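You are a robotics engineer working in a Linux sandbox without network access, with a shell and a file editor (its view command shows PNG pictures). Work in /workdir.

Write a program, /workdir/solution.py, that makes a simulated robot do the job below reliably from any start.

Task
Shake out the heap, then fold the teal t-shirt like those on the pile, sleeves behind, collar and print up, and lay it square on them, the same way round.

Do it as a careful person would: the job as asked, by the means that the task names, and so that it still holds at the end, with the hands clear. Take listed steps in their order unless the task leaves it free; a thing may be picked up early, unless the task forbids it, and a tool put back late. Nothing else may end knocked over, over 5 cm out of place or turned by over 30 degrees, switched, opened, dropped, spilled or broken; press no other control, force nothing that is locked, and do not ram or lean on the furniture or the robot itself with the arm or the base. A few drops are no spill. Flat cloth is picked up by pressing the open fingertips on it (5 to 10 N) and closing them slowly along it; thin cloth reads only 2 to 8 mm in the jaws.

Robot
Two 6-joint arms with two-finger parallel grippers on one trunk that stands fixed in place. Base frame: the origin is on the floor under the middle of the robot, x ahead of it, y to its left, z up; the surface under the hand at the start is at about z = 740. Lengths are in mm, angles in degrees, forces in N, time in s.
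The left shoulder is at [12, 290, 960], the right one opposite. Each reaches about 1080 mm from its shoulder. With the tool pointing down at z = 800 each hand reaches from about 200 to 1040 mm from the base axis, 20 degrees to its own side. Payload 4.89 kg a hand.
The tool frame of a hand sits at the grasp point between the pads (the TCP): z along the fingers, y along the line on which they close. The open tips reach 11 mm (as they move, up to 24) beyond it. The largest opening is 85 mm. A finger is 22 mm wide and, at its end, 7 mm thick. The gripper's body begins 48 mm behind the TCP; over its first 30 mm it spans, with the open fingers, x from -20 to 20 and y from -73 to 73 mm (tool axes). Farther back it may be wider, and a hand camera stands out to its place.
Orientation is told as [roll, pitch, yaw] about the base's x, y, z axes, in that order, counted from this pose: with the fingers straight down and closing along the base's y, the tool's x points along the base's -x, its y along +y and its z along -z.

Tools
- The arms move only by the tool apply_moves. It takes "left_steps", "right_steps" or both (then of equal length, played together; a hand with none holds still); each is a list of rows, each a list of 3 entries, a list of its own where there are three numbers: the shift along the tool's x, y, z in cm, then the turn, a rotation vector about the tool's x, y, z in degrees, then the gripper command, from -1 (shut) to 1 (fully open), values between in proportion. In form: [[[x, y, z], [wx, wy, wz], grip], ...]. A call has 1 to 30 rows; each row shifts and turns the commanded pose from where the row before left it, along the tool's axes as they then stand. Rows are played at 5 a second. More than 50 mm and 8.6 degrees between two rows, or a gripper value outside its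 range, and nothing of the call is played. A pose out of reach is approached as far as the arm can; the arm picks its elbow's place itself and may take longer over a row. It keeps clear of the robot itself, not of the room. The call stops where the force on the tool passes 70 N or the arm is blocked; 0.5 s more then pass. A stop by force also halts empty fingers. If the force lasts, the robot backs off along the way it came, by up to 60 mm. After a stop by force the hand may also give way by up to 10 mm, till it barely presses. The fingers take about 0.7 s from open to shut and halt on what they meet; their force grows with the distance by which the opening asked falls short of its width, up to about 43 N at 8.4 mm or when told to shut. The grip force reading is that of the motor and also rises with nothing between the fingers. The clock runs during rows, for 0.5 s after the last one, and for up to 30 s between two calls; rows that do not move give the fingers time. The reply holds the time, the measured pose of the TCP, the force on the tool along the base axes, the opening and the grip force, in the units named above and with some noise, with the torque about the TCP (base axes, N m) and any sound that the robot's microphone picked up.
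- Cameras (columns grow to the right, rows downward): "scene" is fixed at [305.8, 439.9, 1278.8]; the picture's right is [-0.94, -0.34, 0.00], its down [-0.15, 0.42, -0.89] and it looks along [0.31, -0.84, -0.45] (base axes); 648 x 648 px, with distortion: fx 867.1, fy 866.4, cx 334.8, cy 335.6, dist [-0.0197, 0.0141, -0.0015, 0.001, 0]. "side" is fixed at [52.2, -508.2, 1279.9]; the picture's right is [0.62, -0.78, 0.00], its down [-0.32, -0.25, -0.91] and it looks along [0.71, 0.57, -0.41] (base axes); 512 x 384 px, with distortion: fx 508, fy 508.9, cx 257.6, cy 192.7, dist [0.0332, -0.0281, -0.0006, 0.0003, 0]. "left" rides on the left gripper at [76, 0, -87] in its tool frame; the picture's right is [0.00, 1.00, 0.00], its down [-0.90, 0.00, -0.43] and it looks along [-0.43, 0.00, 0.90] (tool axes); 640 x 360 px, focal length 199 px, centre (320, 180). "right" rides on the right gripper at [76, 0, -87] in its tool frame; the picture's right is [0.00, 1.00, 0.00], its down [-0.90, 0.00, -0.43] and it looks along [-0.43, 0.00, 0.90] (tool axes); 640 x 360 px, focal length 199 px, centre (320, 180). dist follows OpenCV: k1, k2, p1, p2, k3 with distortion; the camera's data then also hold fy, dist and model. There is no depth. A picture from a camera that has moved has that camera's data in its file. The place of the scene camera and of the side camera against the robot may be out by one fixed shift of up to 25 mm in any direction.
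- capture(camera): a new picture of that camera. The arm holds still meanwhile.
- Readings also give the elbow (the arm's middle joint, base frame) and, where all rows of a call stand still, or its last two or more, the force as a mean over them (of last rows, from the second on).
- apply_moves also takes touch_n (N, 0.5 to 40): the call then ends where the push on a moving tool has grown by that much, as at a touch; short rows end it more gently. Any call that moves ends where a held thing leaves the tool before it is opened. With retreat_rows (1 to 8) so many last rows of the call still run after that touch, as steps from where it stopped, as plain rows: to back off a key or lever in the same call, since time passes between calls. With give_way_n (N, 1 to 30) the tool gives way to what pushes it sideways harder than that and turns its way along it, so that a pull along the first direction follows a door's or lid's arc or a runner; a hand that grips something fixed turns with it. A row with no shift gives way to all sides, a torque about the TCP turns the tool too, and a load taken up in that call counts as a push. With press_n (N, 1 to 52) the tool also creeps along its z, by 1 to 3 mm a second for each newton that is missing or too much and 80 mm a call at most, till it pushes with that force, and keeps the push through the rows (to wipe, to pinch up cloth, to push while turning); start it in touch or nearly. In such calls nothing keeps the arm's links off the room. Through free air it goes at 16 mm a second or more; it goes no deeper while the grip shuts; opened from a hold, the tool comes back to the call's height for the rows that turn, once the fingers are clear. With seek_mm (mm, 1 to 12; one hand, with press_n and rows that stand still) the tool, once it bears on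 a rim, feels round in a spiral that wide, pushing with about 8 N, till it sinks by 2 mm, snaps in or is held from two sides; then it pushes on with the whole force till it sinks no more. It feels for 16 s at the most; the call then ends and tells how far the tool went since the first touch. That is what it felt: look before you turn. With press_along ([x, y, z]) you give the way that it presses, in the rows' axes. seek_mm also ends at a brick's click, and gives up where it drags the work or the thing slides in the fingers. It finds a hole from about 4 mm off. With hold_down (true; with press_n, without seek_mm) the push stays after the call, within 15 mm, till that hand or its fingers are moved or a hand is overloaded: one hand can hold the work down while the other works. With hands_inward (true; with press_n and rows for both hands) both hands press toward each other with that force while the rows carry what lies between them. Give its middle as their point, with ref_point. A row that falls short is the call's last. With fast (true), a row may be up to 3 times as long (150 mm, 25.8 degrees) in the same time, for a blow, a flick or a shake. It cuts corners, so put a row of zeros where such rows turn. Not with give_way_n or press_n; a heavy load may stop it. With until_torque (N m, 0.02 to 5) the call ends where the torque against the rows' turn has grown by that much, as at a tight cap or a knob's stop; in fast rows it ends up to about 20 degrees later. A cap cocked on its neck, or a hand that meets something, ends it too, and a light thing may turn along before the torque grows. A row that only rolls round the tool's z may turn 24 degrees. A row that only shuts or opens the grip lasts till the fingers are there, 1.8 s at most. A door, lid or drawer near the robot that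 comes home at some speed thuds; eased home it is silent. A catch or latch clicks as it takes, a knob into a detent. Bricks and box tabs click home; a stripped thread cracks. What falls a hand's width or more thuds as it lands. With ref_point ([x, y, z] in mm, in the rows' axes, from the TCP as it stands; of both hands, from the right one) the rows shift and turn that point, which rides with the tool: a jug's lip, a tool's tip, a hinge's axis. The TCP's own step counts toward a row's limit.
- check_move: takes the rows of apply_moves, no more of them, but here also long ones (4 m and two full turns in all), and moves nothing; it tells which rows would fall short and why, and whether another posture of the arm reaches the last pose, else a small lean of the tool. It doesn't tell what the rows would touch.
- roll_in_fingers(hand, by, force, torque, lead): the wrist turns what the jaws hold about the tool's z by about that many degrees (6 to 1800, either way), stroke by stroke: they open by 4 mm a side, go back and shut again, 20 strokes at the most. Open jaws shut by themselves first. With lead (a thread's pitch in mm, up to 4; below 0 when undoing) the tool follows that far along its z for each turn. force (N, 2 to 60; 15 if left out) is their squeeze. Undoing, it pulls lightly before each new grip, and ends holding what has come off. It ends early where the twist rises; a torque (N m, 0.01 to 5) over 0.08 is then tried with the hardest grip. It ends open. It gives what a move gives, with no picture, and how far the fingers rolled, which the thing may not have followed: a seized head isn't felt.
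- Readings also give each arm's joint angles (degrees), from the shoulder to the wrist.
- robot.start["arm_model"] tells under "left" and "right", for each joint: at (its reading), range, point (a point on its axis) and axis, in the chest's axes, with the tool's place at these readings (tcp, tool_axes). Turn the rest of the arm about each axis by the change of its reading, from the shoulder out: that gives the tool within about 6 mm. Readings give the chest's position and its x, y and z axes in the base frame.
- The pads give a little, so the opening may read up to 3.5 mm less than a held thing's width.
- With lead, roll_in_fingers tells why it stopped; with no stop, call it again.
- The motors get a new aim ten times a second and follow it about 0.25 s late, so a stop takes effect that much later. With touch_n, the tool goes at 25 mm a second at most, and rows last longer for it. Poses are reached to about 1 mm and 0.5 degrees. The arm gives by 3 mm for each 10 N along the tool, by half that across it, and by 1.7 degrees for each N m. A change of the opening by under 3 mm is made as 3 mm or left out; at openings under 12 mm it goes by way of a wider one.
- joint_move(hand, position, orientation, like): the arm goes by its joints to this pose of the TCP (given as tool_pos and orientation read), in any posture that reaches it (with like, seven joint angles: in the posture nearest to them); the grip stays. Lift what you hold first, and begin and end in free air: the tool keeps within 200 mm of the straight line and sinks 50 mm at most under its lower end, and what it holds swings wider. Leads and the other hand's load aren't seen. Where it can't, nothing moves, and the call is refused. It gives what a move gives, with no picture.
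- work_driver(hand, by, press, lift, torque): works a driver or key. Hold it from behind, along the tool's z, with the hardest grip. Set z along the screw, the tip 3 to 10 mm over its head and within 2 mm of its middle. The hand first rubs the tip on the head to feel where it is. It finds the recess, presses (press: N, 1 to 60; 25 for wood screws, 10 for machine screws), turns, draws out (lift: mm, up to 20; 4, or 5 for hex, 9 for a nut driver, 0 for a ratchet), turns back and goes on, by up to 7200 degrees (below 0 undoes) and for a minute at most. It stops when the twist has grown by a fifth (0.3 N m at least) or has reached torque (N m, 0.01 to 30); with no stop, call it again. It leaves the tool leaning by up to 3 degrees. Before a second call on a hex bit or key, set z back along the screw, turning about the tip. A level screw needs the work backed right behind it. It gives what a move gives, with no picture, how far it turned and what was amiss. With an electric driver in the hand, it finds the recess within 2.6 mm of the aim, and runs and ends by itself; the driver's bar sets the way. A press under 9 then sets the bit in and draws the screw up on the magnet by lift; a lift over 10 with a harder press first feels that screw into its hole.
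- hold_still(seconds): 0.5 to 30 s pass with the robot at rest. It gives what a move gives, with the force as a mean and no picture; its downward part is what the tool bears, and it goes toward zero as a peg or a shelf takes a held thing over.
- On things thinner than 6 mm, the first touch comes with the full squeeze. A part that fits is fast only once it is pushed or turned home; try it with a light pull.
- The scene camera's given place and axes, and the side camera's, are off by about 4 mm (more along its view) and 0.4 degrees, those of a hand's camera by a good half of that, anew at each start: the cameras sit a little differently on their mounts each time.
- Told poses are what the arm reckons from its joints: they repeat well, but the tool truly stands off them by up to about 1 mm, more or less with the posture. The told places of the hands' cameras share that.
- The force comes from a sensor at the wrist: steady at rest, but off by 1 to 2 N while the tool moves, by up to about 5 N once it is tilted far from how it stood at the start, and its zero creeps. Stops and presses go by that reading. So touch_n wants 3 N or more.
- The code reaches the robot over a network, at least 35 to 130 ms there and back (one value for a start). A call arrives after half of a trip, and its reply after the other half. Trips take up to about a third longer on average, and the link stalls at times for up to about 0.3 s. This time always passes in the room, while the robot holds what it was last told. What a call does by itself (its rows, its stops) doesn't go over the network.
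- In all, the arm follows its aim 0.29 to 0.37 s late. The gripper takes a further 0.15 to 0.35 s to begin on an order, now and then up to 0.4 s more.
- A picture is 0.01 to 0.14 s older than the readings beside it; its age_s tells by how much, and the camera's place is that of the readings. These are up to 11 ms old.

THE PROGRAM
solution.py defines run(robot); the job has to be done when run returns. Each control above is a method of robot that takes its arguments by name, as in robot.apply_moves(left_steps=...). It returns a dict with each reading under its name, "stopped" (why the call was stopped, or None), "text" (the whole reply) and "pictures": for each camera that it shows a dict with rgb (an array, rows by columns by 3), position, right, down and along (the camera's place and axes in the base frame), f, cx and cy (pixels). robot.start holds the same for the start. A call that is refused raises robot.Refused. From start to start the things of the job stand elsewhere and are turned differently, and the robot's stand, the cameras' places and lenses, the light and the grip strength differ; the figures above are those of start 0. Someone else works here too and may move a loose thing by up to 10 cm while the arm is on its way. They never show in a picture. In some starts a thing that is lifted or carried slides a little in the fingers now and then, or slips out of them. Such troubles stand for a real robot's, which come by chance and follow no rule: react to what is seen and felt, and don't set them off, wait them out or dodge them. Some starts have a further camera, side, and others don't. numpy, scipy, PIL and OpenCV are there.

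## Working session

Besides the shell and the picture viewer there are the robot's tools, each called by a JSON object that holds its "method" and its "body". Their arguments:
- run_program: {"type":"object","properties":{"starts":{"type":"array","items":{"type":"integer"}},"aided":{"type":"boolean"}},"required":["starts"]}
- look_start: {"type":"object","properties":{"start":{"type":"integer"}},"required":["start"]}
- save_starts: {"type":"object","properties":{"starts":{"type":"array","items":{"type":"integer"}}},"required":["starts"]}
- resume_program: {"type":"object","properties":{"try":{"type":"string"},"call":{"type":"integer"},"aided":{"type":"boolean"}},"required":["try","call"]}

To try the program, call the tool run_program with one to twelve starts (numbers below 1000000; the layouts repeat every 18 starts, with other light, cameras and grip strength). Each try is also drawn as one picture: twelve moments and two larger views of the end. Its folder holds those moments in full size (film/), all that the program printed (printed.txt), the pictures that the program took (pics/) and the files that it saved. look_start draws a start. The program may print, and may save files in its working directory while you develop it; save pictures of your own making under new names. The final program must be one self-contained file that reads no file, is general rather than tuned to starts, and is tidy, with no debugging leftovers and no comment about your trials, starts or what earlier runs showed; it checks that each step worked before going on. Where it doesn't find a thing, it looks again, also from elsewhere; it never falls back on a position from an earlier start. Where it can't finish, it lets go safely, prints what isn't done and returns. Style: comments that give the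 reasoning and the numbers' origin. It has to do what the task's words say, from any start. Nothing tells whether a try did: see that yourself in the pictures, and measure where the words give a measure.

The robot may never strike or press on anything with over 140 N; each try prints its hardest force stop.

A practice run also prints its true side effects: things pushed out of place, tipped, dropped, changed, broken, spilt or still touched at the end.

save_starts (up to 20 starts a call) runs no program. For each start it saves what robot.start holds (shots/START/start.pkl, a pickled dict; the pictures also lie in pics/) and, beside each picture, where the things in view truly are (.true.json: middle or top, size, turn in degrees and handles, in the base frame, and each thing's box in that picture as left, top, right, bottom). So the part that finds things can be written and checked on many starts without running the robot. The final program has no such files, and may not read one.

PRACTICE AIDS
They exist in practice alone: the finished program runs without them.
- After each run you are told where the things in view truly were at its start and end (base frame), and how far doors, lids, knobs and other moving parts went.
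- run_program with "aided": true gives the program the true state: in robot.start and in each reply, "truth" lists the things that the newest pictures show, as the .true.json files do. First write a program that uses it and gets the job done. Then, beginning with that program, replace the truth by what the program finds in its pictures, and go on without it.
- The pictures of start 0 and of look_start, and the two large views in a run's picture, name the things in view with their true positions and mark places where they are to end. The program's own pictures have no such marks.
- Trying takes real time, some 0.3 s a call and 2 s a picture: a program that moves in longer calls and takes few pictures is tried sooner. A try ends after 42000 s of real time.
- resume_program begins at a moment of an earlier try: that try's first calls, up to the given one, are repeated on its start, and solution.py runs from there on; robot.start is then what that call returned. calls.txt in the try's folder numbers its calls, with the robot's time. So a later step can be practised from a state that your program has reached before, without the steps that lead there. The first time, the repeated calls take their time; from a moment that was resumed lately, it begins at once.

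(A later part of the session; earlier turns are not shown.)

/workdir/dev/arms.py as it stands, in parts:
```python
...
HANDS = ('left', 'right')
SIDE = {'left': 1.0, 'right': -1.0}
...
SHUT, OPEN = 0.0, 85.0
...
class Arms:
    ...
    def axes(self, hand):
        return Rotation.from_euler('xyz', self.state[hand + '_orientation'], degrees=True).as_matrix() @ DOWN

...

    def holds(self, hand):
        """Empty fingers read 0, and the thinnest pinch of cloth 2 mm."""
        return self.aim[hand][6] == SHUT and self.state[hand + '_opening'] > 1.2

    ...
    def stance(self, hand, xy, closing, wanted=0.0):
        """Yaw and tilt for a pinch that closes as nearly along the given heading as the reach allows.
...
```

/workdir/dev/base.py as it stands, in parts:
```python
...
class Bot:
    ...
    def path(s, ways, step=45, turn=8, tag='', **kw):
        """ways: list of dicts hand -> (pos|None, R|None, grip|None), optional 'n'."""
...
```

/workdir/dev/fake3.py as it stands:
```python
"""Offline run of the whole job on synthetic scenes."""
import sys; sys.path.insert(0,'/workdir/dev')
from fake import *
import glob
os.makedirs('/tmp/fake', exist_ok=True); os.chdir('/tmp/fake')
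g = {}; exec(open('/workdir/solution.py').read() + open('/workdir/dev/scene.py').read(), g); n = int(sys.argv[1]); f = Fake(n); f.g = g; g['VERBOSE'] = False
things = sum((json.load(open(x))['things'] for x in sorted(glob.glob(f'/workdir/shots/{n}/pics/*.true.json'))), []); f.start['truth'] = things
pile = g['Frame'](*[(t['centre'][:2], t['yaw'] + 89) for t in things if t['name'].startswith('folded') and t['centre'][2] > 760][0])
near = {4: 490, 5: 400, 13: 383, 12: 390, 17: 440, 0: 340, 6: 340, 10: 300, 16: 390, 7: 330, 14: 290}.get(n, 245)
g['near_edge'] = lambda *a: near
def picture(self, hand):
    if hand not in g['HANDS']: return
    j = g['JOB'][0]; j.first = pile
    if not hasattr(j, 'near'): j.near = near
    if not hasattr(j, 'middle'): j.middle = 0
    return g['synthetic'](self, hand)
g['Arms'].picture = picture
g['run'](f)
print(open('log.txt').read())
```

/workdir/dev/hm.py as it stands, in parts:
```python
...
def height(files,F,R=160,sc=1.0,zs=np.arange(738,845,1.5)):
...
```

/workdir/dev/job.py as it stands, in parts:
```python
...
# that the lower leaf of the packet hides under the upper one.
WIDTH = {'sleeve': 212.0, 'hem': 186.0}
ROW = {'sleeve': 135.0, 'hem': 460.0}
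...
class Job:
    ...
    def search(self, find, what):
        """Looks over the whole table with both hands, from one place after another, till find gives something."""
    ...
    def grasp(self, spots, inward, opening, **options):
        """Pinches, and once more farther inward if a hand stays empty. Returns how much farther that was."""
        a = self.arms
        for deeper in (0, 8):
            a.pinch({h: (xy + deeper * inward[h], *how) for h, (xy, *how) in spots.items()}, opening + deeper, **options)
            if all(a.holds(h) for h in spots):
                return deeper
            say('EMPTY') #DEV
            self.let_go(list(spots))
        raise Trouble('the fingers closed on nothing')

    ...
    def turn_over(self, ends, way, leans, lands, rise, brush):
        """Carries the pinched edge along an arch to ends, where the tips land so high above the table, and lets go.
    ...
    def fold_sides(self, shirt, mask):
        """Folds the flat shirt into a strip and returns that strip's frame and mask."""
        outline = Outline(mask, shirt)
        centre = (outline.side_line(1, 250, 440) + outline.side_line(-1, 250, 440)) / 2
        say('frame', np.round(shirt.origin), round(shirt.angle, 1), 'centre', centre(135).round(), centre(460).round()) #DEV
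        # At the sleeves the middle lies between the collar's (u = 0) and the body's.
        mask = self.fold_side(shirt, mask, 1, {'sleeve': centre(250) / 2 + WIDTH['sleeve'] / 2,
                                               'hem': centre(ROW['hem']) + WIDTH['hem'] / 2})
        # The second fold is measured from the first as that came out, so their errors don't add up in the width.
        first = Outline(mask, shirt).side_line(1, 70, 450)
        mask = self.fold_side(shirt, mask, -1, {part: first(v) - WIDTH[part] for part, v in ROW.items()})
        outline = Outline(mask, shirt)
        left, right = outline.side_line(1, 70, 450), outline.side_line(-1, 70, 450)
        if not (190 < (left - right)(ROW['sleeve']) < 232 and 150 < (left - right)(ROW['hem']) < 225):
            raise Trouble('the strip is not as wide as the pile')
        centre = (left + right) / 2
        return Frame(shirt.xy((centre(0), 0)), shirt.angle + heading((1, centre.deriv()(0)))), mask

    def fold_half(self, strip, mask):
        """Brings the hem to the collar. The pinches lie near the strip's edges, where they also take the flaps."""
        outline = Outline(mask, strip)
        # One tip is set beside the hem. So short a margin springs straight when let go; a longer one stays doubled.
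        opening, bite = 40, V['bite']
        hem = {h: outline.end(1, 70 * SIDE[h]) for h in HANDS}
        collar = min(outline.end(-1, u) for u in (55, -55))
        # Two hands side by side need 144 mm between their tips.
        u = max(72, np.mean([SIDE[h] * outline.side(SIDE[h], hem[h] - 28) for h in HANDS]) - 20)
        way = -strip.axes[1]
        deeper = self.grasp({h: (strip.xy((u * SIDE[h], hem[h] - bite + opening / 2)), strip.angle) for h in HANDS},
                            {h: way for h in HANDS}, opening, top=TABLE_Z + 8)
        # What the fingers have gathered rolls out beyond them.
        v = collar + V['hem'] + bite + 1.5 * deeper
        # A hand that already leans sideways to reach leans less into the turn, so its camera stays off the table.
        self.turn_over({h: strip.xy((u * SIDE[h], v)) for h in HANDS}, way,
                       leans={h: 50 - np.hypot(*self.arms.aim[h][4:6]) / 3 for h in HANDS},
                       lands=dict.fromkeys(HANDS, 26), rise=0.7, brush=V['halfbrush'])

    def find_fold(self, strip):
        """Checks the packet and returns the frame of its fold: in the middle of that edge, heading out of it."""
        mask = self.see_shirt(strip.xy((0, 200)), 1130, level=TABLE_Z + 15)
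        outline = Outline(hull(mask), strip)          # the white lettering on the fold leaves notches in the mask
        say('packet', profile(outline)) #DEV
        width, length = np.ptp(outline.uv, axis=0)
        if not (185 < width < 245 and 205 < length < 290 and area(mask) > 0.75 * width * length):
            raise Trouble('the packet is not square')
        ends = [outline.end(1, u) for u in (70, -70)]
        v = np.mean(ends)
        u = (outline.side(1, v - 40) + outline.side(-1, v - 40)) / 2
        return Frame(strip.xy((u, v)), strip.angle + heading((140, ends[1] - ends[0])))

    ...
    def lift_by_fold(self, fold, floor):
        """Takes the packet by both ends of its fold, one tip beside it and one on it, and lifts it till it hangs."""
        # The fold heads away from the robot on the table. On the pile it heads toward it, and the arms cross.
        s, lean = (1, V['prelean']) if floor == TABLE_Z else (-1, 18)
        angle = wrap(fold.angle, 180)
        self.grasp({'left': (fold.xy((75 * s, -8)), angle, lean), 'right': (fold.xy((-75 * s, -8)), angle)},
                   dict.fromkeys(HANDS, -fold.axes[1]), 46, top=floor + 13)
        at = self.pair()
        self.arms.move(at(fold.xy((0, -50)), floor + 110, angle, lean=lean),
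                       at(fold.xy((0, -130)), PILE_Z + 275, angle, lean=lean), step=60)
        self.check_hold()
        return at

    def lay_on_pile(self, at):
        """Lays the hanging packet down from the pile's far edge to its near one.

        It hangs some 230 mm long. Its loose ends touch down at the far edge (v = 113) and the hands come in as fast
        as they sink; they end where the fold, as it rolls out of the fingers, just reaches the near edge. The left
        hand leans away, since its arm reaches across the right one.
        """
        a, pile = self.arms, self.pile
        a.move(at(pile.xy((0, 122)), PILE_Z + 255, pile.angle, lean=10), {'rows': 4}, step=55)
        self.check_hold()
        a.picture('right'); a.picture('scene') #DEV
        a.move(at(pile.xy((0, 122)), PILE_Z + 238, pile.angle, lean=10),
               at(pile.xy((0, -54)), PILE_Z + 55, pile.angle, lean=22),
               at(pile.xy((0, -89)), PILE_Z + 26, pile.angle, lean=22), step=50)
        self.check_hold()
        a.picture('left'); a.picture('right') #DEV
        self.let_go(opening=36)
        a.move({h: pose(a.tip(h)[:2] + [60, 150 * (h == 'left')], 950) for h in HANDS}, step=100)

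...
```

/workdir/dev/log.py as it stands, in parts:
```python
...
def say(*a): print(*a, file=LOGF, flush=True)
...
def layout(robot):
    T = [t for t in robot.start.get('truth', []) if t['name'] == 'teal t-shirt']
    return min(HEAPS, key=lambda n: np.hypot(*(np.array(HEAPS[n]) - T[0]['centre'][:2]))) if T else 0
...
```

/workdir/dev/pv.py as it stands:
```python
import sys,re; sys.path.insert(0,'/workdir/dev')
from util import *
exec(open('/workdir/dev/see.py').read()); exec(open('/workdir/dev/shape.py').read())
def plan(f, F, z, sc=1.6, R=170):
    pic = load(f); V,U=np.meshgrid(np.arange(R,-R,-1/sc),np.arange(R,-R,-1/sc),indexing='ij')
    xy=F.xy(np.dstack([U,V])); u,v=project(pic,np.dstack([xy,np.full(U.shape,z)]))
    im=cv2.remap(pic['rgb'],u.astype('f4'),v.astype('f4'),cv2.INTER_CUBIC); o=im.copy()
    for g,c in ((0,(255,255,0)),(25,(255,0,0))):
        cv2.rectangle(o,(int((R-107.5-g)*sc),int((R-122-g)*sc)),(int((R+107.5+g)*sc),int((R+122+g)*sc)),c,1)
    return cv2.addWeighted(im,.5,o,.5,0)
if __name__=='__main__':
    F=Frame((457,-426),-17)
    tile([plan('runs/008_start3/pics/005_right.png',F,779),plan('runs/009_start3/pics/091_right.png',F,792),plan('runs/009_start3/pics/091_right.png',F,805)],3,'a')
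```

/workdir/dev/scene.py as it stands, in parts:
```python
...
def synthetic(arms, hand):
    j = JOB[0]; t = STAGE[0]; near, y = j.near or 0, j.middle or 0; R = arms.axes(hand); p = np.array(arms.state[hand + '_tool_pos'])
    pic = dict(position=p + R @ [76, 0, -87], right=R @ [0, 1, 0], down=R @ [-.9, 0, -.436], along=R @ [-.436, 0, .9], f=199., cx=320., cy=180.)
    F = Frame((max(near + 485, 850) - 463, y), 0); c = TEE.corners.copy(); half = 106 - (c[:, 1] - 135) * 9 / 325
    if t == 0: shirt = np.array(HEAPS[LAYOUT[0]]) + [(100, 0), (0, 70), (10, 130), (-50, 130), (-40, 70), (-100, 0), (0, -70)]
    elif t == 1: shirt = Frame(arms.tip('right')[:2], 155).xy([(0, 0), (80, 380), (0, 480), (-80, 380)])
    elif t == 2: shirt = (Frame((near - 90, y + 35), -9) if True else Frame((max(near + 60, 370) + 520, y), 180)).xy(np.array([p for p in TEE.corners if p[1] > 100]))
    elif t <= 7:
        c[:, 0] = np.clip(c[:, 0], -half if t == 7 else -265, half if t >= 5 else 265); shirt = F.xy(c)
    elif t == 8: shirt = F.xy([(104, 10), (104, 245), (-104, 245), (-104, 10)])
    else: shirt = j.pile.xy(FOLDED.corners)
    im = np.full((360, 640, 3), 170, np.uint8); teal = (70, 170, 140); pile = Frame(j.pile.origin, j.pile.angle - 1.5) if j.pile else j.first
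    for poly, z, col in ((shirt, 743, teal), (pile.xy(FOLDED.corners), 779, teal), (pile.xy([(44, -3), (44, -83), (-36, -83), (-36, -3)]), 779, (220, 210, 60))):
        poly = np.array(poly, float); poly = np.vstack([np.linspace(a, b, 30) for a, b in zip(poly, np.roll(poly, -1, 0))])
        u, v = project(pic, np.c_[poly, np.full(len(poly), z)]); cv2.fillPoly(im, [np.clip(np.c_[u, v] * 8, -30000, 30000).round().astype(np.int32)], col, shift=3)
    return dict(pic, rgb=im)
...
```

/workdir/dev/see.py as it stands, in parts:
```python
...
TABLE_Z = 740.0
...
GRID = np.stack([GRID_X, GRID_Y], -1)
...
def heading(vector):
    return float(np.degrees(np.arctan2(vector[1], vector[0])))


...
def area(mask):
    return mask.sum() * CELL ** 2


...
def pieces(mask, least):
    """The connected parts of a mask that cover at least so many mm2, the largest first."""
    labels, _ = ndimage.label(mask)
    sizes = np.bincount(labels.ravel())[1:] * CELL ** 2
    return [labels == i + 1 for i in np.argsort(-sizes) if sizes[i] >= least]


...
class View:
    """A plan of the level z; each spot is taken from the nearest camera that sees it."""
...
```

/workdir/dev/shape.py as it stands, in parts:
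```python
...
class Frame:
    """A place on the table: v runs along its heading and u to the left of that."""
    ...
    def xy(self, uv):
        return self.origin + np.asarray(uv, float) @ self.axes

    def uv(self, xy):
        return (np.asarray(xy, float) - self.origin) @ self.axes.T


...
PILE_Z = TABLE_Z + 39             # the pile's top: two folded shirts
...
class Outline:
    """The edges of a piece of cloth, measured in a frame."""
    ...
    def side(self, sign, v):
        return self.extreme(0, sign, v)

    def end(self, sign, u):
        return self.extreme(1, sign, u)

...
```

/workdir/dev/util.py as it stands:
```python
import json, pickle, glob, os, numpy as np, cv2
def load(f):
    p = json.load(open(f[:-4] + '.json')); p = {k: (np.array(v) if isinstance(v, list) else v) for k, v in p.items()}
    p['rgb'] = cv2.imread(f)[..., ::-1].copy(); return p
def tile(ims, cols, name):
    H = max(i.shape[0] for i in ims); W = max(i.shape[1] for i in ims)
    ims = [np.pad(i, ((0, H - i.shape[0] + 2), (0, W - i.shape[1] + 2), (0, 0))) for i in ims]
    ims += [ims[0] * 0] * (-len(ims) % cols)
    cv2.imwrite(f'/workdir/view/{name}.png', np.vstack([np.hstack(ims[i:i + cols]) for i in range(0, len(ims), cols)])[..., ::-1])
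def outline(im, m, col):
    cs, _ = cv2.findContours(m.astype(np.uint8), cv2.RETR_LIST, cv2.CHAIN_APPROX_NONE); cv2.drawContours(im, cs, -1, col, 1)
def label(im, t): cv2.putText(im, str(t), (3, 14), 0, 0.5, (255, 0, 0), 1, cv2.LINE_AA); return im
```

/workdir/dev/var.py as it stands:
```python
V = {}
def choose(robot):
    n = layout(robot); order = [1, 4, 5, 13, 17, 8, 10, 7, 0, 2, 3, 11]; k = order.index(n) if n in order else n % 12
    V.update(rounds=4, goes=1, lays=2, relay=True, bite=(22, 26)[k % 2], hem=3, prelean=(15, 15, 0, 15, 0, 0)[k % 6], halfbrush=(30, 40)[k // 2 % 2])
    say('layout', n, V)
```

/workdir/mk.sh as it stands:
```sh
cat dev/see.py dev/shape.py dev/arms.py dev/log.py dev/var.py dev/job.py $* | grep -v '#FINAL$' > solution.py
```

```bash
cd /workdir && N=2 python3 dev/ev2.py 6 $(for s in 73 76 77 85 80 82 79 72 74 75 83; do echo runs/021_start$s; done); cat > dev/sum.sh <<'E'
for d in $*; do echo "$d $(grep ^layout $d/log.txt | sed -E "s/[{}':,]//g; s/rounds.*relay [A-Za-z]*//") | pinches $(grep press_n $d/log.txt | tail -3 | grep -oE ' o[0-9.]+' | tr -d '\no') $(grep -cE 'SHORT' $d/log.txt) $(grep -E 'EMPTY|TROUBLE' $d/log.txt | tr '\n' ' ')"; grep -E "^end" $d/log.txt | sed -E 's/.* top/    top/; s/\. */ /g' | tr '\n' ' '; echo; done
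E
sh dev/sum.sh $(for s in 73 76 77 85 89 80 82 79 72 74 75 83; do echo runs/021_start$s; done); grep -v "pic " runs/021_start89/log.txt | tail -24 | head -12 | cut -c1-190
```

```text
runs/021_start73 layout 1  bite 22 hem 3 prelean 15 halfbrush 30 | pinches  3.1 2.9 6.0 7.9 4.3 4.8 0 
    top 820 0 neck [  8 234 ] gear off [ 8 -4 ] shift 21 out [14 2 ]     top 817 0 neck [  2 246 ] gear off [-2 7 ] shift 8 out [ 6 -4 ] 
runs/021_start76 layout 4  bite 26 hem 3 prelean 15 halfbrush 30 | pinches  2.4 3.2 5.9 7.6 4.3 4.9 0 
    top 822 0 neck [  4 228 ] gear off [ 3 -4 ] shift 4 out [ 1 -2 ]     top 819 0 neck [  1 241 ] gear off [-0 6 ] shift 13 out [12 -4 ] 
runs/021_start77 layout 5  bite 22 hem 3 prelean 0 halfbrush 40 | pinches  3.7 2.7 8.2 6.8 8.2 8.5 0 
    top 817 0 neck [ -0 240 ] gear off [-3 5 ] shift 10 out [8 7 ]     top 813 0 neck [  3 243 ] gear off [-2 2 ] shift 14 out [12 6 ] 
runs/021_start85 layout 13  bite 26 hem 3 prelean 15 halfbrush 40 | pinches  3.6 4.1 6.9 7.6 7.6 8.0 0 
    top 822 0 neck [ -6 238 ] gear off [1 5 ] shift 20 out [19 10 ]     top 814 0 neck [ -5 243 ] gear off [-2 5 ] shift 16 out [19 6 ] 
runs/021_start89 layout 17  bite 22 hem 3 prelean 0 halfbrush 30 | pinches  3.6 3.1 2.9 0.0 5.5 1.7 0 EMPTY TROUBLE the cloth has left the fingers 

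runs/021_start80 layout 8  bite 26 hem 3 prelean 0 halfbrush 30 | pinches  3.5 3.5 6.6 6.6 7.4 5.5 0 
    top 821 0 neck [ -1 229 ] gear off [ 7 -5 ] shift 15 out [9 9 ]     top 818 0 neck [ -6 241 ] gear off [-1 4 ] shift 8 out [6 2 ] 
runs/021_start82 layout 10  bite 22 hem 3 prelean 15 halfbrush 40 | pinches  3.6 2.8 8.0 7.6 7.1 7.1 0 
    top 814 0 neck [  6 234 ] gear off [ 1 -3 ] shift 8 out [6 6 ]     top 813 0 neck [ -1 240 ] gear off [-2 1 ] shift 5 out [5 4 ] 
runs/021_start79 layout 7  bite 26 hem 3 prelean 15 halfbrush 40 | pinches  3.2 2.4 6.8 7.1 8.3 7.1 0 
    top 815 0 neck [ -0 246 ] gear off [ 2 16 ] shift 16 out [ 8 15 ]     top 811 0 neck [  1 239 ] gear off [-1 1 ] shift 9 out [7 6 ] 
runs/021_start72 layout 0  bite 22 hem 3 prelean 0 halfbrush 30 | pinches  3.3 3.3 6.9 5.7 7.2 6.9 0 
    top 822 0 neck [  1 239 ] gear off [-3 7 ] shift 7 out [ 9 10 ]     top 817 0 neck [ -2 235 ] gear off [-3 2 ] shift 13 out [15 1 ] 
runs/021_start74 layout 2  bite 26 hem 3 prelean 15 halfbrush 30 | pinches  3.8 3.2 6.7 8.0 4.5 4.8 0 
    top 814 0 neck [  6 233 ] gear off [ 8 -6 ] shift 15 out [8 2 ]     top 816 0 neck [ -2 240 ] gear off [-0 1 ] shift 9 out [9 6 ] 
runs/021_start75 layout 3  bite 22 hem 3 prelean 0 halfbrush 40 | pinches  2.8 2.5 5.3 5.3 7.1 6.5 0 
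    top 819 0 neck [  6 246 ] gear off [ 8 17 ] shift 17 out [ 9 17 ]     top 810 0 neck [ -4 239 ] gear off [-2 4 ] shift 11 out [ 9 10 ] 
runs/021_start83 layout 11  bite 26 hem 3 prelean 0 halfbrush 40 | pinches  4.4 3.3 7.0 8.1 5.9 8.1 0 
    top 823 0 neck [ -4 238 ] gear off [ 1 -1 ] shift 6 out [7 4 ]     top 817 0 neck [-15 240 ] gear off [-4 5 ] shift 12 out [ 8 -0 ] 
  [ 2160] t=117.9   | l [947, 209, 749] [0, -6, -88] F[0.3, 0.2, 0.4] o40.3 | r [953, 63, 752] [0, -33, 62] F[1.2, -0.7, 0.0] o40.1
        truth [[[943, 187, 753], [942, 107, 759], [582, 77, 759], [596, 193, 760]], [475, 128, 742]] 779.0
  [ 2208] t=120.3 {'press_n': 7.0}  | l [947, 209, 744] [0, -6, -88] F[-1.0, -0.9, 6.4] o2.9 | r [955, 67, 748] [0, -33, 62] F[0.1, -1.9, 5.8] o0.0
        truth [[[956, 191, 755], [961, 107, 758], [597, 77, 759], [609, 194, 760]], [489, 126, 742]] 778.0
EMPTY
  [ 2242] t=122.5   | l [947, 209, 800] [0, -6, -88] F[0.1, -0.4, -0.1] o29.5 | r [956, 67, 805] [1, -33, 62] F[0.5, -0.4, -0.5] o30.0
        truth [[[952, 188, 756], [956, 108, 758], [597, 77, 759], [608, 194, 760]], [489, 126, 742]] 778.0
  [ 2250] t=124.0   | l [940, 210, 746] [0, 0, -88] F[-0.2, -0.2, 0.3] o47.5 | r [946, 66, 750] [0, -30, 62] F[1.0, -0.5, 0.4] o48.0
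        truth [[[951, 189, 754], [956, 108, 758], [597, 77, 759], [608, 194, 760]], [489, 126, 742]] 778.0
  [ 2312] t=126.8 {'press_n': 7.0}  | l [940, 209, 744] [0, 0, -88] F[-2.0, 0.1, 7.0] o5.5 | r [947, 70, 749] [0, -30, 62] F[-1.2, -0.9, 7.6] o1.7
        truth [[[948, 197, 768], [976, 105, 756], [614, 72, 759], [622, 188, 760]], [504, 117, 742]] 778.0
  [ 2403] t=130.3   | l [496, 193, 764] [50, 0, -88] F[1.5, -1.2, -0.1] o5.3 | r [501, 51, 762] [-27, -41, 72] F[1.7, -1.3, 0.6] o0.7
```

View /workdir/view/a.png

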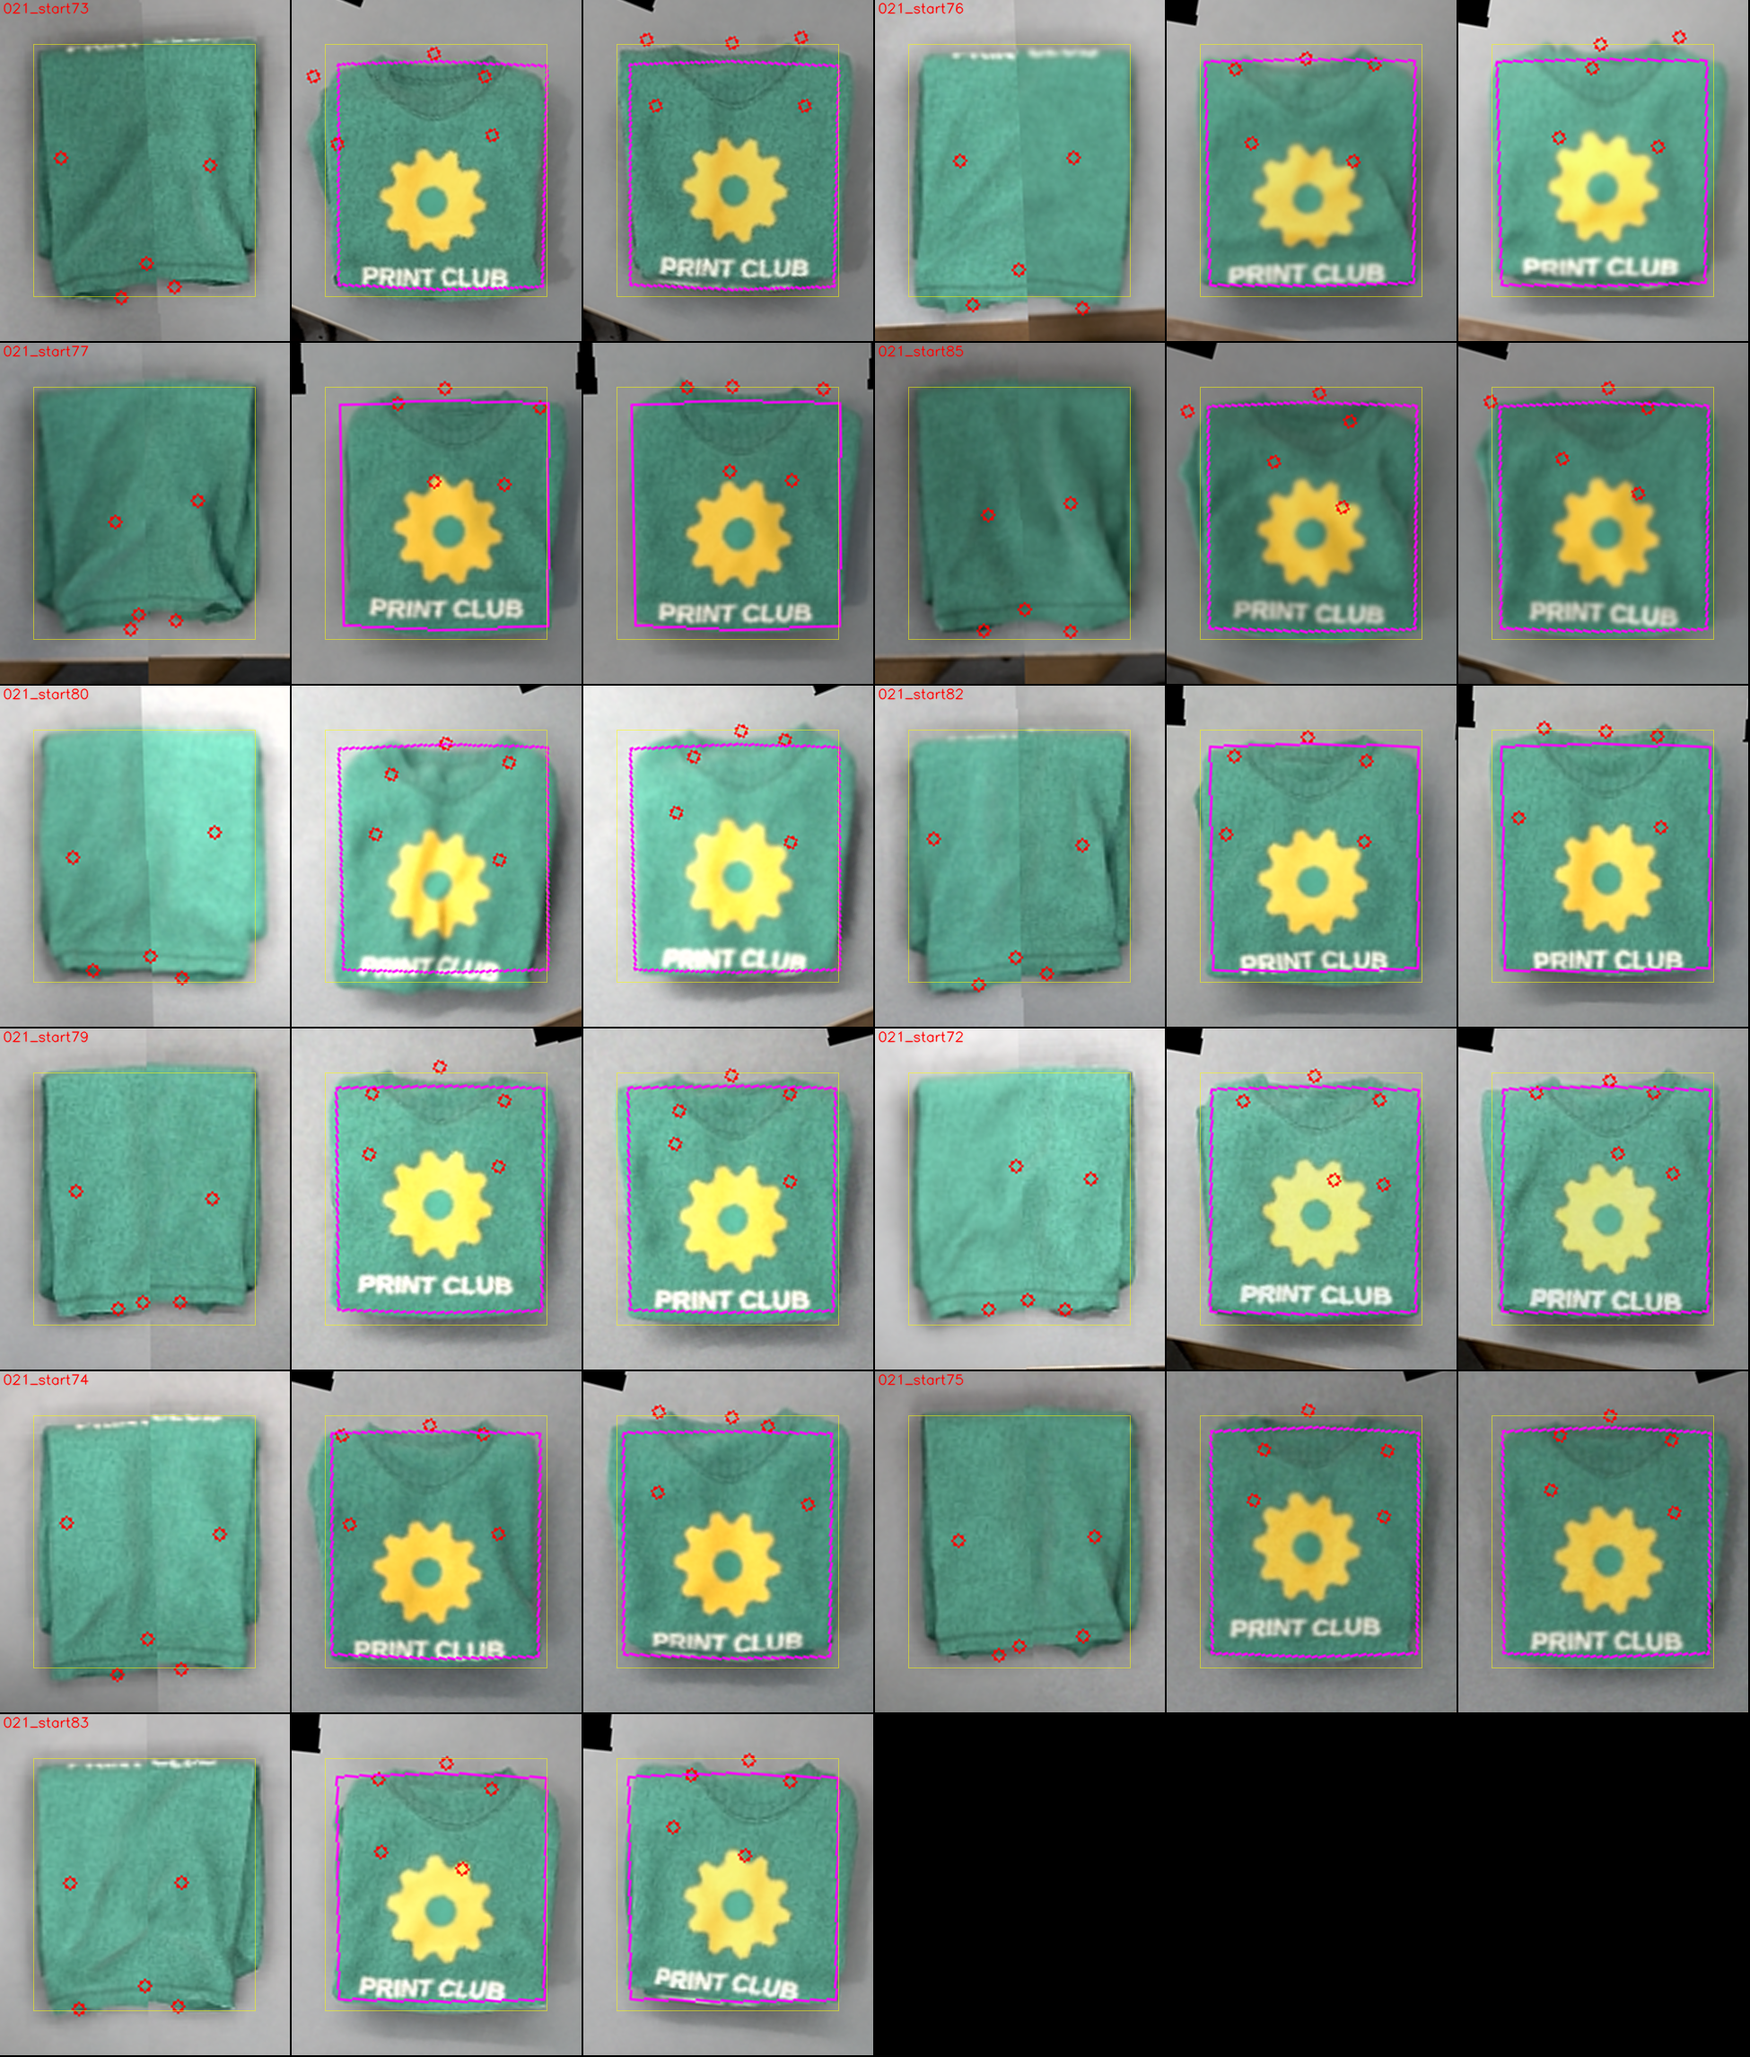

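```bash
cd /workdir && cat > dev/tr.py <<'E'
import sys,re; sys.path.insert(0,'/workdir/dev')
from pv import *
# hem corners and neck relative to the hands during the carry
for d in sys.argv[1:]:
    L=open(d+'/log.txt').read().split('\n'); i0=[i for i,l in enumerate(L) if l.startswith('packet')][0]; print(d); n=0
    for i in range(i0,len(L)):
        m=re.findall(r'\| (l|r) (\[.*?\]) ',L[i])
        if len(m)==2 and 'truth' in L[i+1]:
            l,r=(np.array(eval(x[1])) for x in m); F=Frame((l+r)[:2]/2,heading(l-r)-90); c,neck=eval(L[i+1].split('truth')[1].rsplit(' ',1)[0])
            n+=1
            if n in (2,3,4,5): print('   hands z',l[2],'hemL hemR slR slL neck',[[*F.uv(p[:2]).round().astype(int).tolist(),p[2]] for p in c+[neck]])
E
python3 dev/tr.py runs/021_start73 runs/021_start85 runs/021_start74 runs/016_start67 runs/021_start79 runs/021_start80 runs/021_start77
```

```text
runs/021_start73
   hands z 751 hemL hemR slR slL neck [[44, -217, 743], [-16, -209, 742], [-56, -98, 752], [89, -86, 752], [13, -190, 742]]
   hands z 1051 hemL hemR slR slL neck [[97, -43, 839], [-37, -37, 834], [-57, -13, 926], [89, -16, 924], [2, -17, 833]]
   hands z 1034 hemL hemR slR slL neck [[115, -17, 821], [-41, -9, 815], [-57, -3, 906], [99, -9, 904], [4, 12, 815]]
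   hands z 806 hemL hemR slR slL neck [[122, 183, 776], [-45, 180, 792], [-51, 126, 795], [99, 116, 795], [4, 202, 783]]
runs/021_start85
   hands z 750 hemL hemR slR slL neck [[48, -215, 747], [-39, -216, 747], [-40, -94, 755], [38, -106, 753], [6, -199, 742]]
   hands z 1051 hemL hemR slR slL neck [[100, -47, 832], [-40, -44, 841], [-32, -25, 940], [34, -24, 906], [-5, -15, 829]]
   hands z 1034 hemL hemR slR slL neck [[116, -12, 814], [-39, -18, 820], [-31, -14, 919], [42, -13, 884], [-1, 13, 812]]
   hands z 806 hemL hemR slR slL neck [[124, 189, 774], [-38, 178, 790], [-30, 97, 789], [36, 139, 792], [-6, 207, 783]]
runs/021_start74
   hands z 750 hemL hemR slR slL neck [[48, -217, 742], [-18, -215, 742], [-62, -90, 750], [85, -70, 756], [15, -188, 742]]
   hands z 1050 hemL hemR slR slL neck [[86, -34, 828], [-45, -35, 831], [-61, -12, 942], [81, -18, 936], [1, -9, 834]]
   hands z 1034 hemL hemR slR slL neck [[84, -9, 809], [-46, -4, 813], [-61, -3, 924], [78, -10, 916], [1, 17, 817]]
   hands z 805 hemL hemR slR slL neck [[90, 192, 786], [-44, 194, 789], [-62, 98, 791], [84, 105, 790], [6, 202, 784]]
runs/016_start67
   hands z 749 hemL hemR slR slL neck [[60, -219, 764], [-16, -212, 746], [-38, -109, 756], [-17, -94, 755], [3, -201, 742]]
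   hands z 1052 hemL hemR slR slL neck [[113, -17, 833], [-53, -9, 838], [-44, -10, 905], [-21, 3, 932], [-1, 23, 831]]
   hands z 1034 hemL hemR slR slL neck [[103, -17, 813], [-57, -11, 820], [-45, -11, 886], [-21, 4, 914], [0, 15, 815]]
   hands z 806 hemL hemR slR slL neck [[128, 173, 781], [-62, 174, 788], [-44, 126, 789], [-17, 114, 800], [-2, 208, 783]]
runs/021_start79
   hands z 751 hemL hemR slR slL neck [[32, -212, 744], [-29, -208, 744], [-62, -104, 756], [70, -101, 755], [5, -210, 742]]
   hands z 1053 hemL hemR slR slL neck [[58, -17, 836], [-58, -12, 837], [-66, -13, 921], [74, -12, 912], [1, 8, 819]]
   hands z 1034 hemL hemR slR slL neck [[61, 2, 816], [-60, 2, 818], [-65, -4, 901], [75, -2, 890], [2, 26, 802]]
   hands z 805 hemL hemR slR slL neck [[66, 188, 787], [-61, 183, 788], [-57, 118, 790], [71, 129, 802], [1, 215, 770]]
runs/021_start80
   hands z 750 hemL hemR slR slL neck [[61, -206, 746], [-28, -215, 742], [-60, -78, 750], [78, -102, 748], [4, -199, 742]]
   hands z 1052 hemL hemR slR slL neck [[67, -13, 841], [-53, -15, 827], [-61, 1, 947], [75, -3, 922], [1, 10, 833]]
   hands z 1035 hemL hemR slR slL neck [[52, -8, 824], [-58, -6, 812], [-62, 5, 931], [65, 1, 904], [0, 46, 822]]
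   hands z 806 hemL hemR slR slL neck [[45, 178, 793], [-63, 190, 801], [-62, 94, 797], [64, 123, 797], [-5, 207, 782]]
runs/021_start77
   hands z 749 hemL hemR slR slL neck [[25, -212, 743], [-23, -208, 746], [-48, -93, 756], [33, -107, 758], [10, -202, 742]]
   hands z 1051 hemL hemR slR slL neck [[72, -4, 833], [-76, -12, 832], [-54, -9, 925], [17, -19, 910], [9, 27, 830]]
   hands z 1035 hemL hemR slR slL neck [[40, 10, 820], [-77, -7, 815], [-53, -8, 907], [18, -13, 892], [7, 63, 826]]
   hands z 804 hemL hemR slR slL neck [[47, 194, 789], [-90, 189, 784], [-58, 115, 790], [11, 119, 793], [1, 208, 781]]
```

```bash
cd /workdir && cat > dev/tr2.py <<'E'
import sys,re; sys.path.insert(0,'/workdir/dev')
from pv import *
# hem corners' u: flat, strip, packet, end; strip edges
R=[]
for d in sys.argv[1:]:
    T=open(d+'/log.txt').read(); L=T.split('\n')
    if '\nend' not in T: continue
    def before(i):
        while not L[i].startswith('  pic'): i-=1
        c,n=eval(re.search(r'\[.*\]',L[i]).group()); return np.array(c+[n])[:,:2]
    f=[i for i,l in enumerate(L) if l.startswith('frame')][-1]; m=re.findall(r'^frame \[\s*(\S+)\s+(\S+)\s*\] (\S+)',L[f])[0]; S=Frame([float(m[0]),float(m[1])],float(m[2]))
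    s=[i for i,l in enumerate(L) if l.startswith('side -1')][-1]; p=[i for i,l in enumerate(L) if l.startswith('packet')][-1]; e=[i for i,l in enumerate(L) if l.startswith('end')][0]
    m=re.findall(r"^pile .* truth (\[.*?\]) (\S+)",T,re.M)[-1]; P=Frame(eval(m[0])[:2],float(m[1])+90)
    l,r=(eval(x) for x in re.findall(r' [LR](\[.*?\])',L[s]))
    row=np.r_[S.uv(before(f))[[0,1,4],0],S.uv(before(s))[[0,1,4],0],l[1],r[1],l[3],r[3],l[5],r[5],S.uv(before(p))[[0,1,4],0],P.uv(before(e))[[0,1,4],0]]; R.append(row)
    print(d[5:].ljust(13),*[' '.join(f'{x:4.0f}' for x in row[a:b])+' |' for a,b in ((0,3),(3,6),(6,12),(12,15),(15,18))])
row=np.mean(R,0); print('mean'.ljust(13),*[' '.join(f'{x:4.0f}' for x in row[a:b])+' |' for a,b in ((0,3),(3,6),(6,12),(12,15),(15,18))])
E
python3 dev/tr2.py runs/016_* runs/021_*
```

```text
016_start55    163 -160    3 |   41  -35   -1 |   96 -110   99 -109   94  -96 |   37  -52   -2 |   84  -45   -1 |
016_start58    173 -164   -1 |   21  -41   -8 |  104 -108  101 -103   94  -92 |   23  -37  -10 |   35  -82   -9 |
016_start59    156 -162    8 |   29  -28    8 |  107 -105  105 -103   95  -97 |   31  -26    3 |   73  -56   -2 |
016_start60    155 -163    8 |   57  -61    7 |   96 -112   93 -113   81 -107 |   64  -45    5 |   70  -81    6 |
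016_start62    160 -171   -2 |   51  -17   -5 |  106 -102  108 -100  104  -88 |   46  -27   -4 |   53  -75  -16 |
016_start63    169 -164   -0 |   45  -41   -4 |  104 -107  102 -107   97  -93 |   29  -27   -1 |   57  -60   -8 |
016_start66    173 -172    2 |   43  -47    4 |  103 -107  103 -103   94  -92 |   19  -37    9 |   35  -87  -15 |
016_start67    159 -170    9 |   62   -3    6 |  111  -95  112  -90  109  -79 |   52  -18    2 |  125  -64   -5 |
016_start68    168 -165    5 |   34  -14    1 |   98 -104   99  -99   91  -89 |   21  -40    4 |   53  -62    6 |
016_start69    159 -171    9 |   32  -54    3 |  101 -113  102 -114   91 -111 |   23  -51    2 |   61 -105  -13 |
016_start70    176 -174   -4 |   44  -33   -6 |  100 -110  102 -106   98  -91 |   23  -33    1 |   72  -36   -4 |
016_start71    160 -172    3 |   47  -34   -3 |  102 -106  103 -101   95  -95 |   50  -41   -2 |   61  -51  -12 |
021_start72    175 -158   -3 |   35  -44   -9 |  102 -106  104 -104   99  -93 |   30  -44   -7 |   68  -66   -3 |
021_start73    171 -171    2 |   38  -22   -2 |  100 -107  101 -105   94  -94 |   24  -28   -1 |  119  -47    2 |
021_start74    167 -170    1 |   33  -60   -4 |  100 -108   97 -109   86  -98 |   27  -34   -1 |   91  -44    6 |
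021_start75    166 -166    2 |   30  -42    3 |   96 -110   97 -107   88  -99 |   20  -61   -0 |   47  -73    2 |
021_start76    145 -171    1 |   32  -87    2 |  101 -104   93 -110   78 -114 |   46  -60    0 |   74  -60    5 |
021_start77    159 -158    5 |   49  -19   -1 |  101 -109  102 -106   95  -97 |   15  -29    5 |   38  -99   -8 |
021_start79    172 -167    3 |   38  -30    3 |   99 -107  100 -104   91  -99 |   25  -35    1 |   63  -65   -4 |
021_start80    158 -165    1 |   29  -42   -1 |  101 -110  102 -111   92 -104 |   50  -37   -5 |   43  -70   -8 |
021_start82    168 -168    5 |   48  -22   -1 |  102 -109  105 -105   91  -97 |   41  -26    5 |   74  -54    4 |
021_start83    170 -167    4 |   59  -40    2 |  104 -110  103 -109   92 -102 |   64  -31   -1 |   57  -53   -9 |
021_start85    184 -161    6 |   37  -27    0 |   97 -109  104 -100  102  -88 |   35  -50   -4 |  121  -38   -6 |
mean           166 -166    3 |   41  -37   -0 |  101 -107  102 -105   94  -96 |   35  -38   -0 |   68  -64   -4 |
```

```bash
cd /workdir && cat > dev/hm2.py <<'E'
from hm import *
from multiprocessing import Pool
def one(d):
    log=open(d+'/log.txt').read(); n=len(re.findall('^end',log,re.M))
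    if not n: return d
    m=re.findall(r"^pile \[\s*(\S+)\s+(\S+)\s*\] (\S+)",log,re.M)[-1]; F=Frame([float(m[0]),float(m[1])],float(m[2])+1.5)
    sc=sorted(glob.glob(d+'/pics/*_scene.png'))[2::2]; r=sorted(glob.glob(d+'/pics/*_right.png')); out=d[5:].ljust(13)
    for s in sc:
        k=len([x for x in r if x<s]); f=r[k-1:k+2]; h,_=height(f,F,R=120,sc=0.75,zs=np.arange(775,840,1.5))
        V,U=np.meshgrid(np.arange(120,-120,-1/.75),np.arange(120,-120,-1/.75),indexing='ij')
        view=View([load(f[0])],PILE_Z+20); g=pieces(ndimage.binary_fill_holes(view.yellow),3500)[0]; uv=F.uv(GRID[g]); c=uv.mean(0); w=np.sqrt(np.linalg.eigvalsh(np.cov(uv.T)))
        h=ndimage.median_filter(h,9); m=(abs(U-c[0])<80)&(V>c[1]-80)&(V<c[1]+85)&(np.hypot(U-c[0],V-c[1])>62); z=h[m]
        out+=f' | med {np.median(z):.0f} p5-95 {np.ptp(np.percentile(z,[5,95])):4.1f} gear {area(g):.0f} {w[0]/w[1]:.3f}'
    return out
with Pool(8) as p: print('\n'.join(p.map(one,sys.argv[1:])))
E
cd dev && python3 hm2.py ../runs/016_* ../runs/021_*
```

```text
ns/016_start55 | med 812 p5-95 15.0 gear 7124 0.938
ns/016_start58 | med 816 p5-95 16.5 gear 7588 0.929
ns/016_start59 | med 805 p5-95 15.0 gear 7680 0.976
ns/016_start60 | med 802 p5-95 18.0 gear 7312 0.947
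ns/016_start62 | med 806 p5-95 13.5 gear 7852 0.968
ns/016_start63 | med 802 p5-95 12.0 gear 7548 0.960
ns/016_start66 | med 805 p5-95 13.5 gear 7776 0.987
ns/016_start67 | med 806 p5-95 18.0 gear 7456 0.956
ns/016_start68 | med 805 p5-95 10.5 gear 7844 0.983
ns/016_start69 | med 804 p5-95 12.0 gear 7292 0.961
ns/016_start70 | med 793 p5-95 12.0 gear 7320 0.956
ns/016_start71 | med 814 p5-95 13.5 gear 7424 0.965
ns/021_start72 | med 805 p5-95 16.5 gear 7464 0.983 | med 805 p5-95 15.0 gear 7324 0.956
ns/021_start73 | med 798 p5-95 13.5 gear 7032 0.987 | med 799 p5-95 12.0 gear 6896 0.967
ns/021_start74 | med 802 p5-95 10.5 gear 7188 0.963 | med 802 p5-95 10.5 gear 7300 0.989
ns/021_start75 | med 804 p5-95 10.5 gear 7552 0.965 | med 799 p5-95  9.0 gear 7600 0.981
ns/021_start76 | med 808 p5-95 13.5 gear 7472 0.962 | med 808 p5-95 13.5 gear 7852 0.981
ns/021_start77 | med 802 p5-95 12.0 gear 7508 0.969 | med 798 p5-95 10.5 gear 7392 0.946
ns/021_start79 | med 804 p5-95 13.5 gear 7528 0.982 | med 800 p5-95  9.0 gear 7476 0.984
ns/021_start80 | med 805 p5-95 13.5 gear 7296 0.936 | med 805 p5-95 15.0 gear 7880 0.938
ns/021_start82 | med 805 p5-95 12.0 gear 7556 0.984 | med 806 p5-95 10.5 gear 7512 0.956
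ns/021_start83 | med 804 p5-95 13.5 gear 7320 0.996 | med 800 p5-95 12.0 gear 7228 0.978
ns/021_start85 | med 804 p5-95 15.0 gear 7720 0.989 | med 802 p5-95  9.0 gear 7624 0.959
../runs/021_start89
```

```bash
cd /workdir && python3 - <<'E'
p='dev/job.py'; s=open(p).read()
a=s.index("    def fold_half(self"); b=s.index("    def find_fold(self")
s=s[:a]+'''    def fold_half(self, strip, mask):
        """Brings the hem to the collar. The pinches lie near the strip's edges, where they also take the flaps."""
        outline, way, opening = Outline(mask, strip), -strip.axes[1], 40
        collar = min(outline.end(-1, u) for u in (55, -55))
        spots, ends, leans = {}, {}, {}
        for h, s in SIDE.items():
            hem = outline.end(1, 55 * s)
            # Side by side the hands need 110 mm between their tips, and a lean of 6 degrees to part their wrists.
            u = s * max(58, s * outline.side(s, hem - 28) - 20)
            tilt = self.arms.stance(h, strip.xy((u, hem - 10)), strip.angle, 6)[1]
            lean = np.hypot(*tilt)
            # One tip is set beside the hem: so short a margin springs straight when let go, a longer one stays
            # doubled. A leaning finger takes the cloth only with a corner, 8 mm from its middle, and needs more.
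            bite, corner = 24 + lean / 3, tilt * 8 / max(lean, 20)
            spots[h] = strip.xy((u, hem - bite + opening / 2)) + corner, strip.angle, 6
            ends[h] = strip.xy((u, collar + bite + 3)) + corner
            leans[h] = 50 - lean / 3                  # more would bring the camera down on the table
        deeper = self.grasp(spots, dict.fromkeys(HANDS, way), opening, top=TABLE_Z + 8)
        self.turn_over({h: end - 1.5 * deeper * way for h, end in ends.items()}, way, leans,
                       lands=dict.fromkeys(HANDS, 26), rise=0.7, brush=30)

'''+s[b:]
s=s.replace("WIDTH = {'sleeve': 212.0, 'hem': 186.0}","WIDTH = {'sleeve': 210.0, 'hem': 166.0}")
s=s.replace("150 < (left - right)(ROW['hem']) < 225","135 < (left - right)(ROW['hem']) < 215").replace("190 < (left","185 < (left")
s=s.replace("(1, V['prelean'])","(1, 0)")
s=s.replace('''"""Pinches, and once more farther inward if a hand stays empty. Returns how much farther that was."""''','''"""Pinches, and again farther inward if a hand holds less than 2 mm. Returns how much farther that was."""''')
s=s.replace("for deeper in (0, 8):","for deeper in (0, 6, 12):").replace("if all(a.holds(h) for h in spots):","if all(a.holds(h, 1.95) for h in spots):")
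s=s.replace("pile.angle, lean=10), {'rows': 4}","pile.angle, V['more'], lean=10), {'rows': 7}").replace("pile.angle, lean=10),\n","pile.angle, V['more'], lean=10),\n").replace("pile.angle, lean=22)","pile.angle, V['more'], lean=22)")
open(p,'w').write(s)
p='dev/arms.py'; s=open(p).read()
s=s.replace('''    def holds(self, hand):
        """Empty fingers read 0, and the thinnest pinch of cloth 2 mm."""
        return self.aim[hand][6] == SHUT and self.state[hand + '_opening'] > 1.2''','''    def holds(self, hand, least=1.2):
        """Empty fingers read 0, and a sound pinch of cloth 2 to 8 mm."""
        return self.aim[hand][6] == SHUT and self.state[hand + '_opening'] > least''')
open(p,'w').write(s)
open('dev/var.py','w').write('''V = {}
def choose(robot):
    n = layout(robot); order = [17, 13, 1, 4, 5, 8, 6, 9, 12, 14, 15, 16]; k = order.index(n) if n in order else n % 12
    V.update(rounds=4, goes=1, lays=2, relay=False, more=(0, 6)[k % 2], hemw=(160, 170)[k // 2 % 2]); WIDTH['hem'] = V['hemw']
    say('layout', n, V)
''')
E
sed -i 's/half = 106 - (c\[:, 1\] - 135) \* 9 \/ 325/half = 105 - (c[:, 1] - 135).clip(0) * 20 \/ 325/' dev/scene.py
sh mk.sh; for n in 4 17 1 8 16 13 15; do echo == $n; python3 dev/fake3.py $n > /tmp/f$n.txt 2>&1; grep -E '!!!|EXC|Mishap|Error' /tmp/f$n.txt | cut -c1-200 | grep -v 813; grep press_n /tmp/f$n.txt | sed -n 8p | cut -c35-; done
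```

```text
== 4
   !!! clearance (48, 'w2', 'body') stretch 514 802 cam z 812 wx 647
   !!! clearance (48, 'w2', 'body') stretch 514 803 cam z 876 wx 647
   !!! clearance (45, 'body', 'w2') stretch 514 802 cam z 810 wx 647
   !!! clearance (45, 'body', 'w2') stretch 514 802 cam z 874 wx 647
 | l [985, 61, 751] [0, -27, -60] F[0.0, 0.0, 0.0] o4.0 | r [985, -59, 751] [0, -27, 60] F[0.0, 0.0, 0.0] o4.0
== 17
   !!! clearance (45, 'body', 'w2') stretch 441 803 cam z 802 wx 597
   !!! clearance (35, 'body', 'w2') stretch 432 802 cam z 790 wx 597
   !!! clearance (39, 'body', 'w2') stretch 437 802 cam z 851 wx 597
   !!! clearance (87, 'fingers', 'fingers') stretch 235 796 cam z 789 wx 296
   !!! clearance (87, 'fingers', 'fingers') stretch 190 384 cam z 789 wx 275
 | l [938, 188, 748] [0, -6, -90] F[0.0, 0.0, 0.0] o4.0 | r [931, 64, 752] [0, -33, 75] F[0.0, 0.0, 0.0] o4.0
== 1
 | l [860, 260, 748] [0, -6, -90] F[0.0, 0.0, 0.0] o4.0 | r [853, 136, 751] [0, -27, 90] F[0.0, 0.0, 0.0] o4.0
== 8
 | l [860, 244, 748] [0, -6, -90] F[0.0, 0.0, 0.0] o4.0 | r [855, 120, 751] [0, -24, 90] F[0.0, 0.0, 0.0] o4.0
== 16
 | l [888, 214, 748] [0, -6, -90] F[0.0, 0.0, 0.0] o4.0 | r [881, 90, 751] [0, -27, 90] F[0.0, 0.0, 0.0] o4.0
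== 13
 | l [878, 200, 748] [0, -6, -90] F[0.0, 0.0, 0.0] o4.0 | r [873, 76, 750] [0, -21, 90] F[0.0, 0.0, 0.0] o4.0
== 15
 | l [860, 80, 748] [0, -6, -90] F[0.0, 0.0, 0.0] o4.0 | r [860, -50, 748] [0, -6, 90] F[0.0, 0.0, 0.0] o4.0
```

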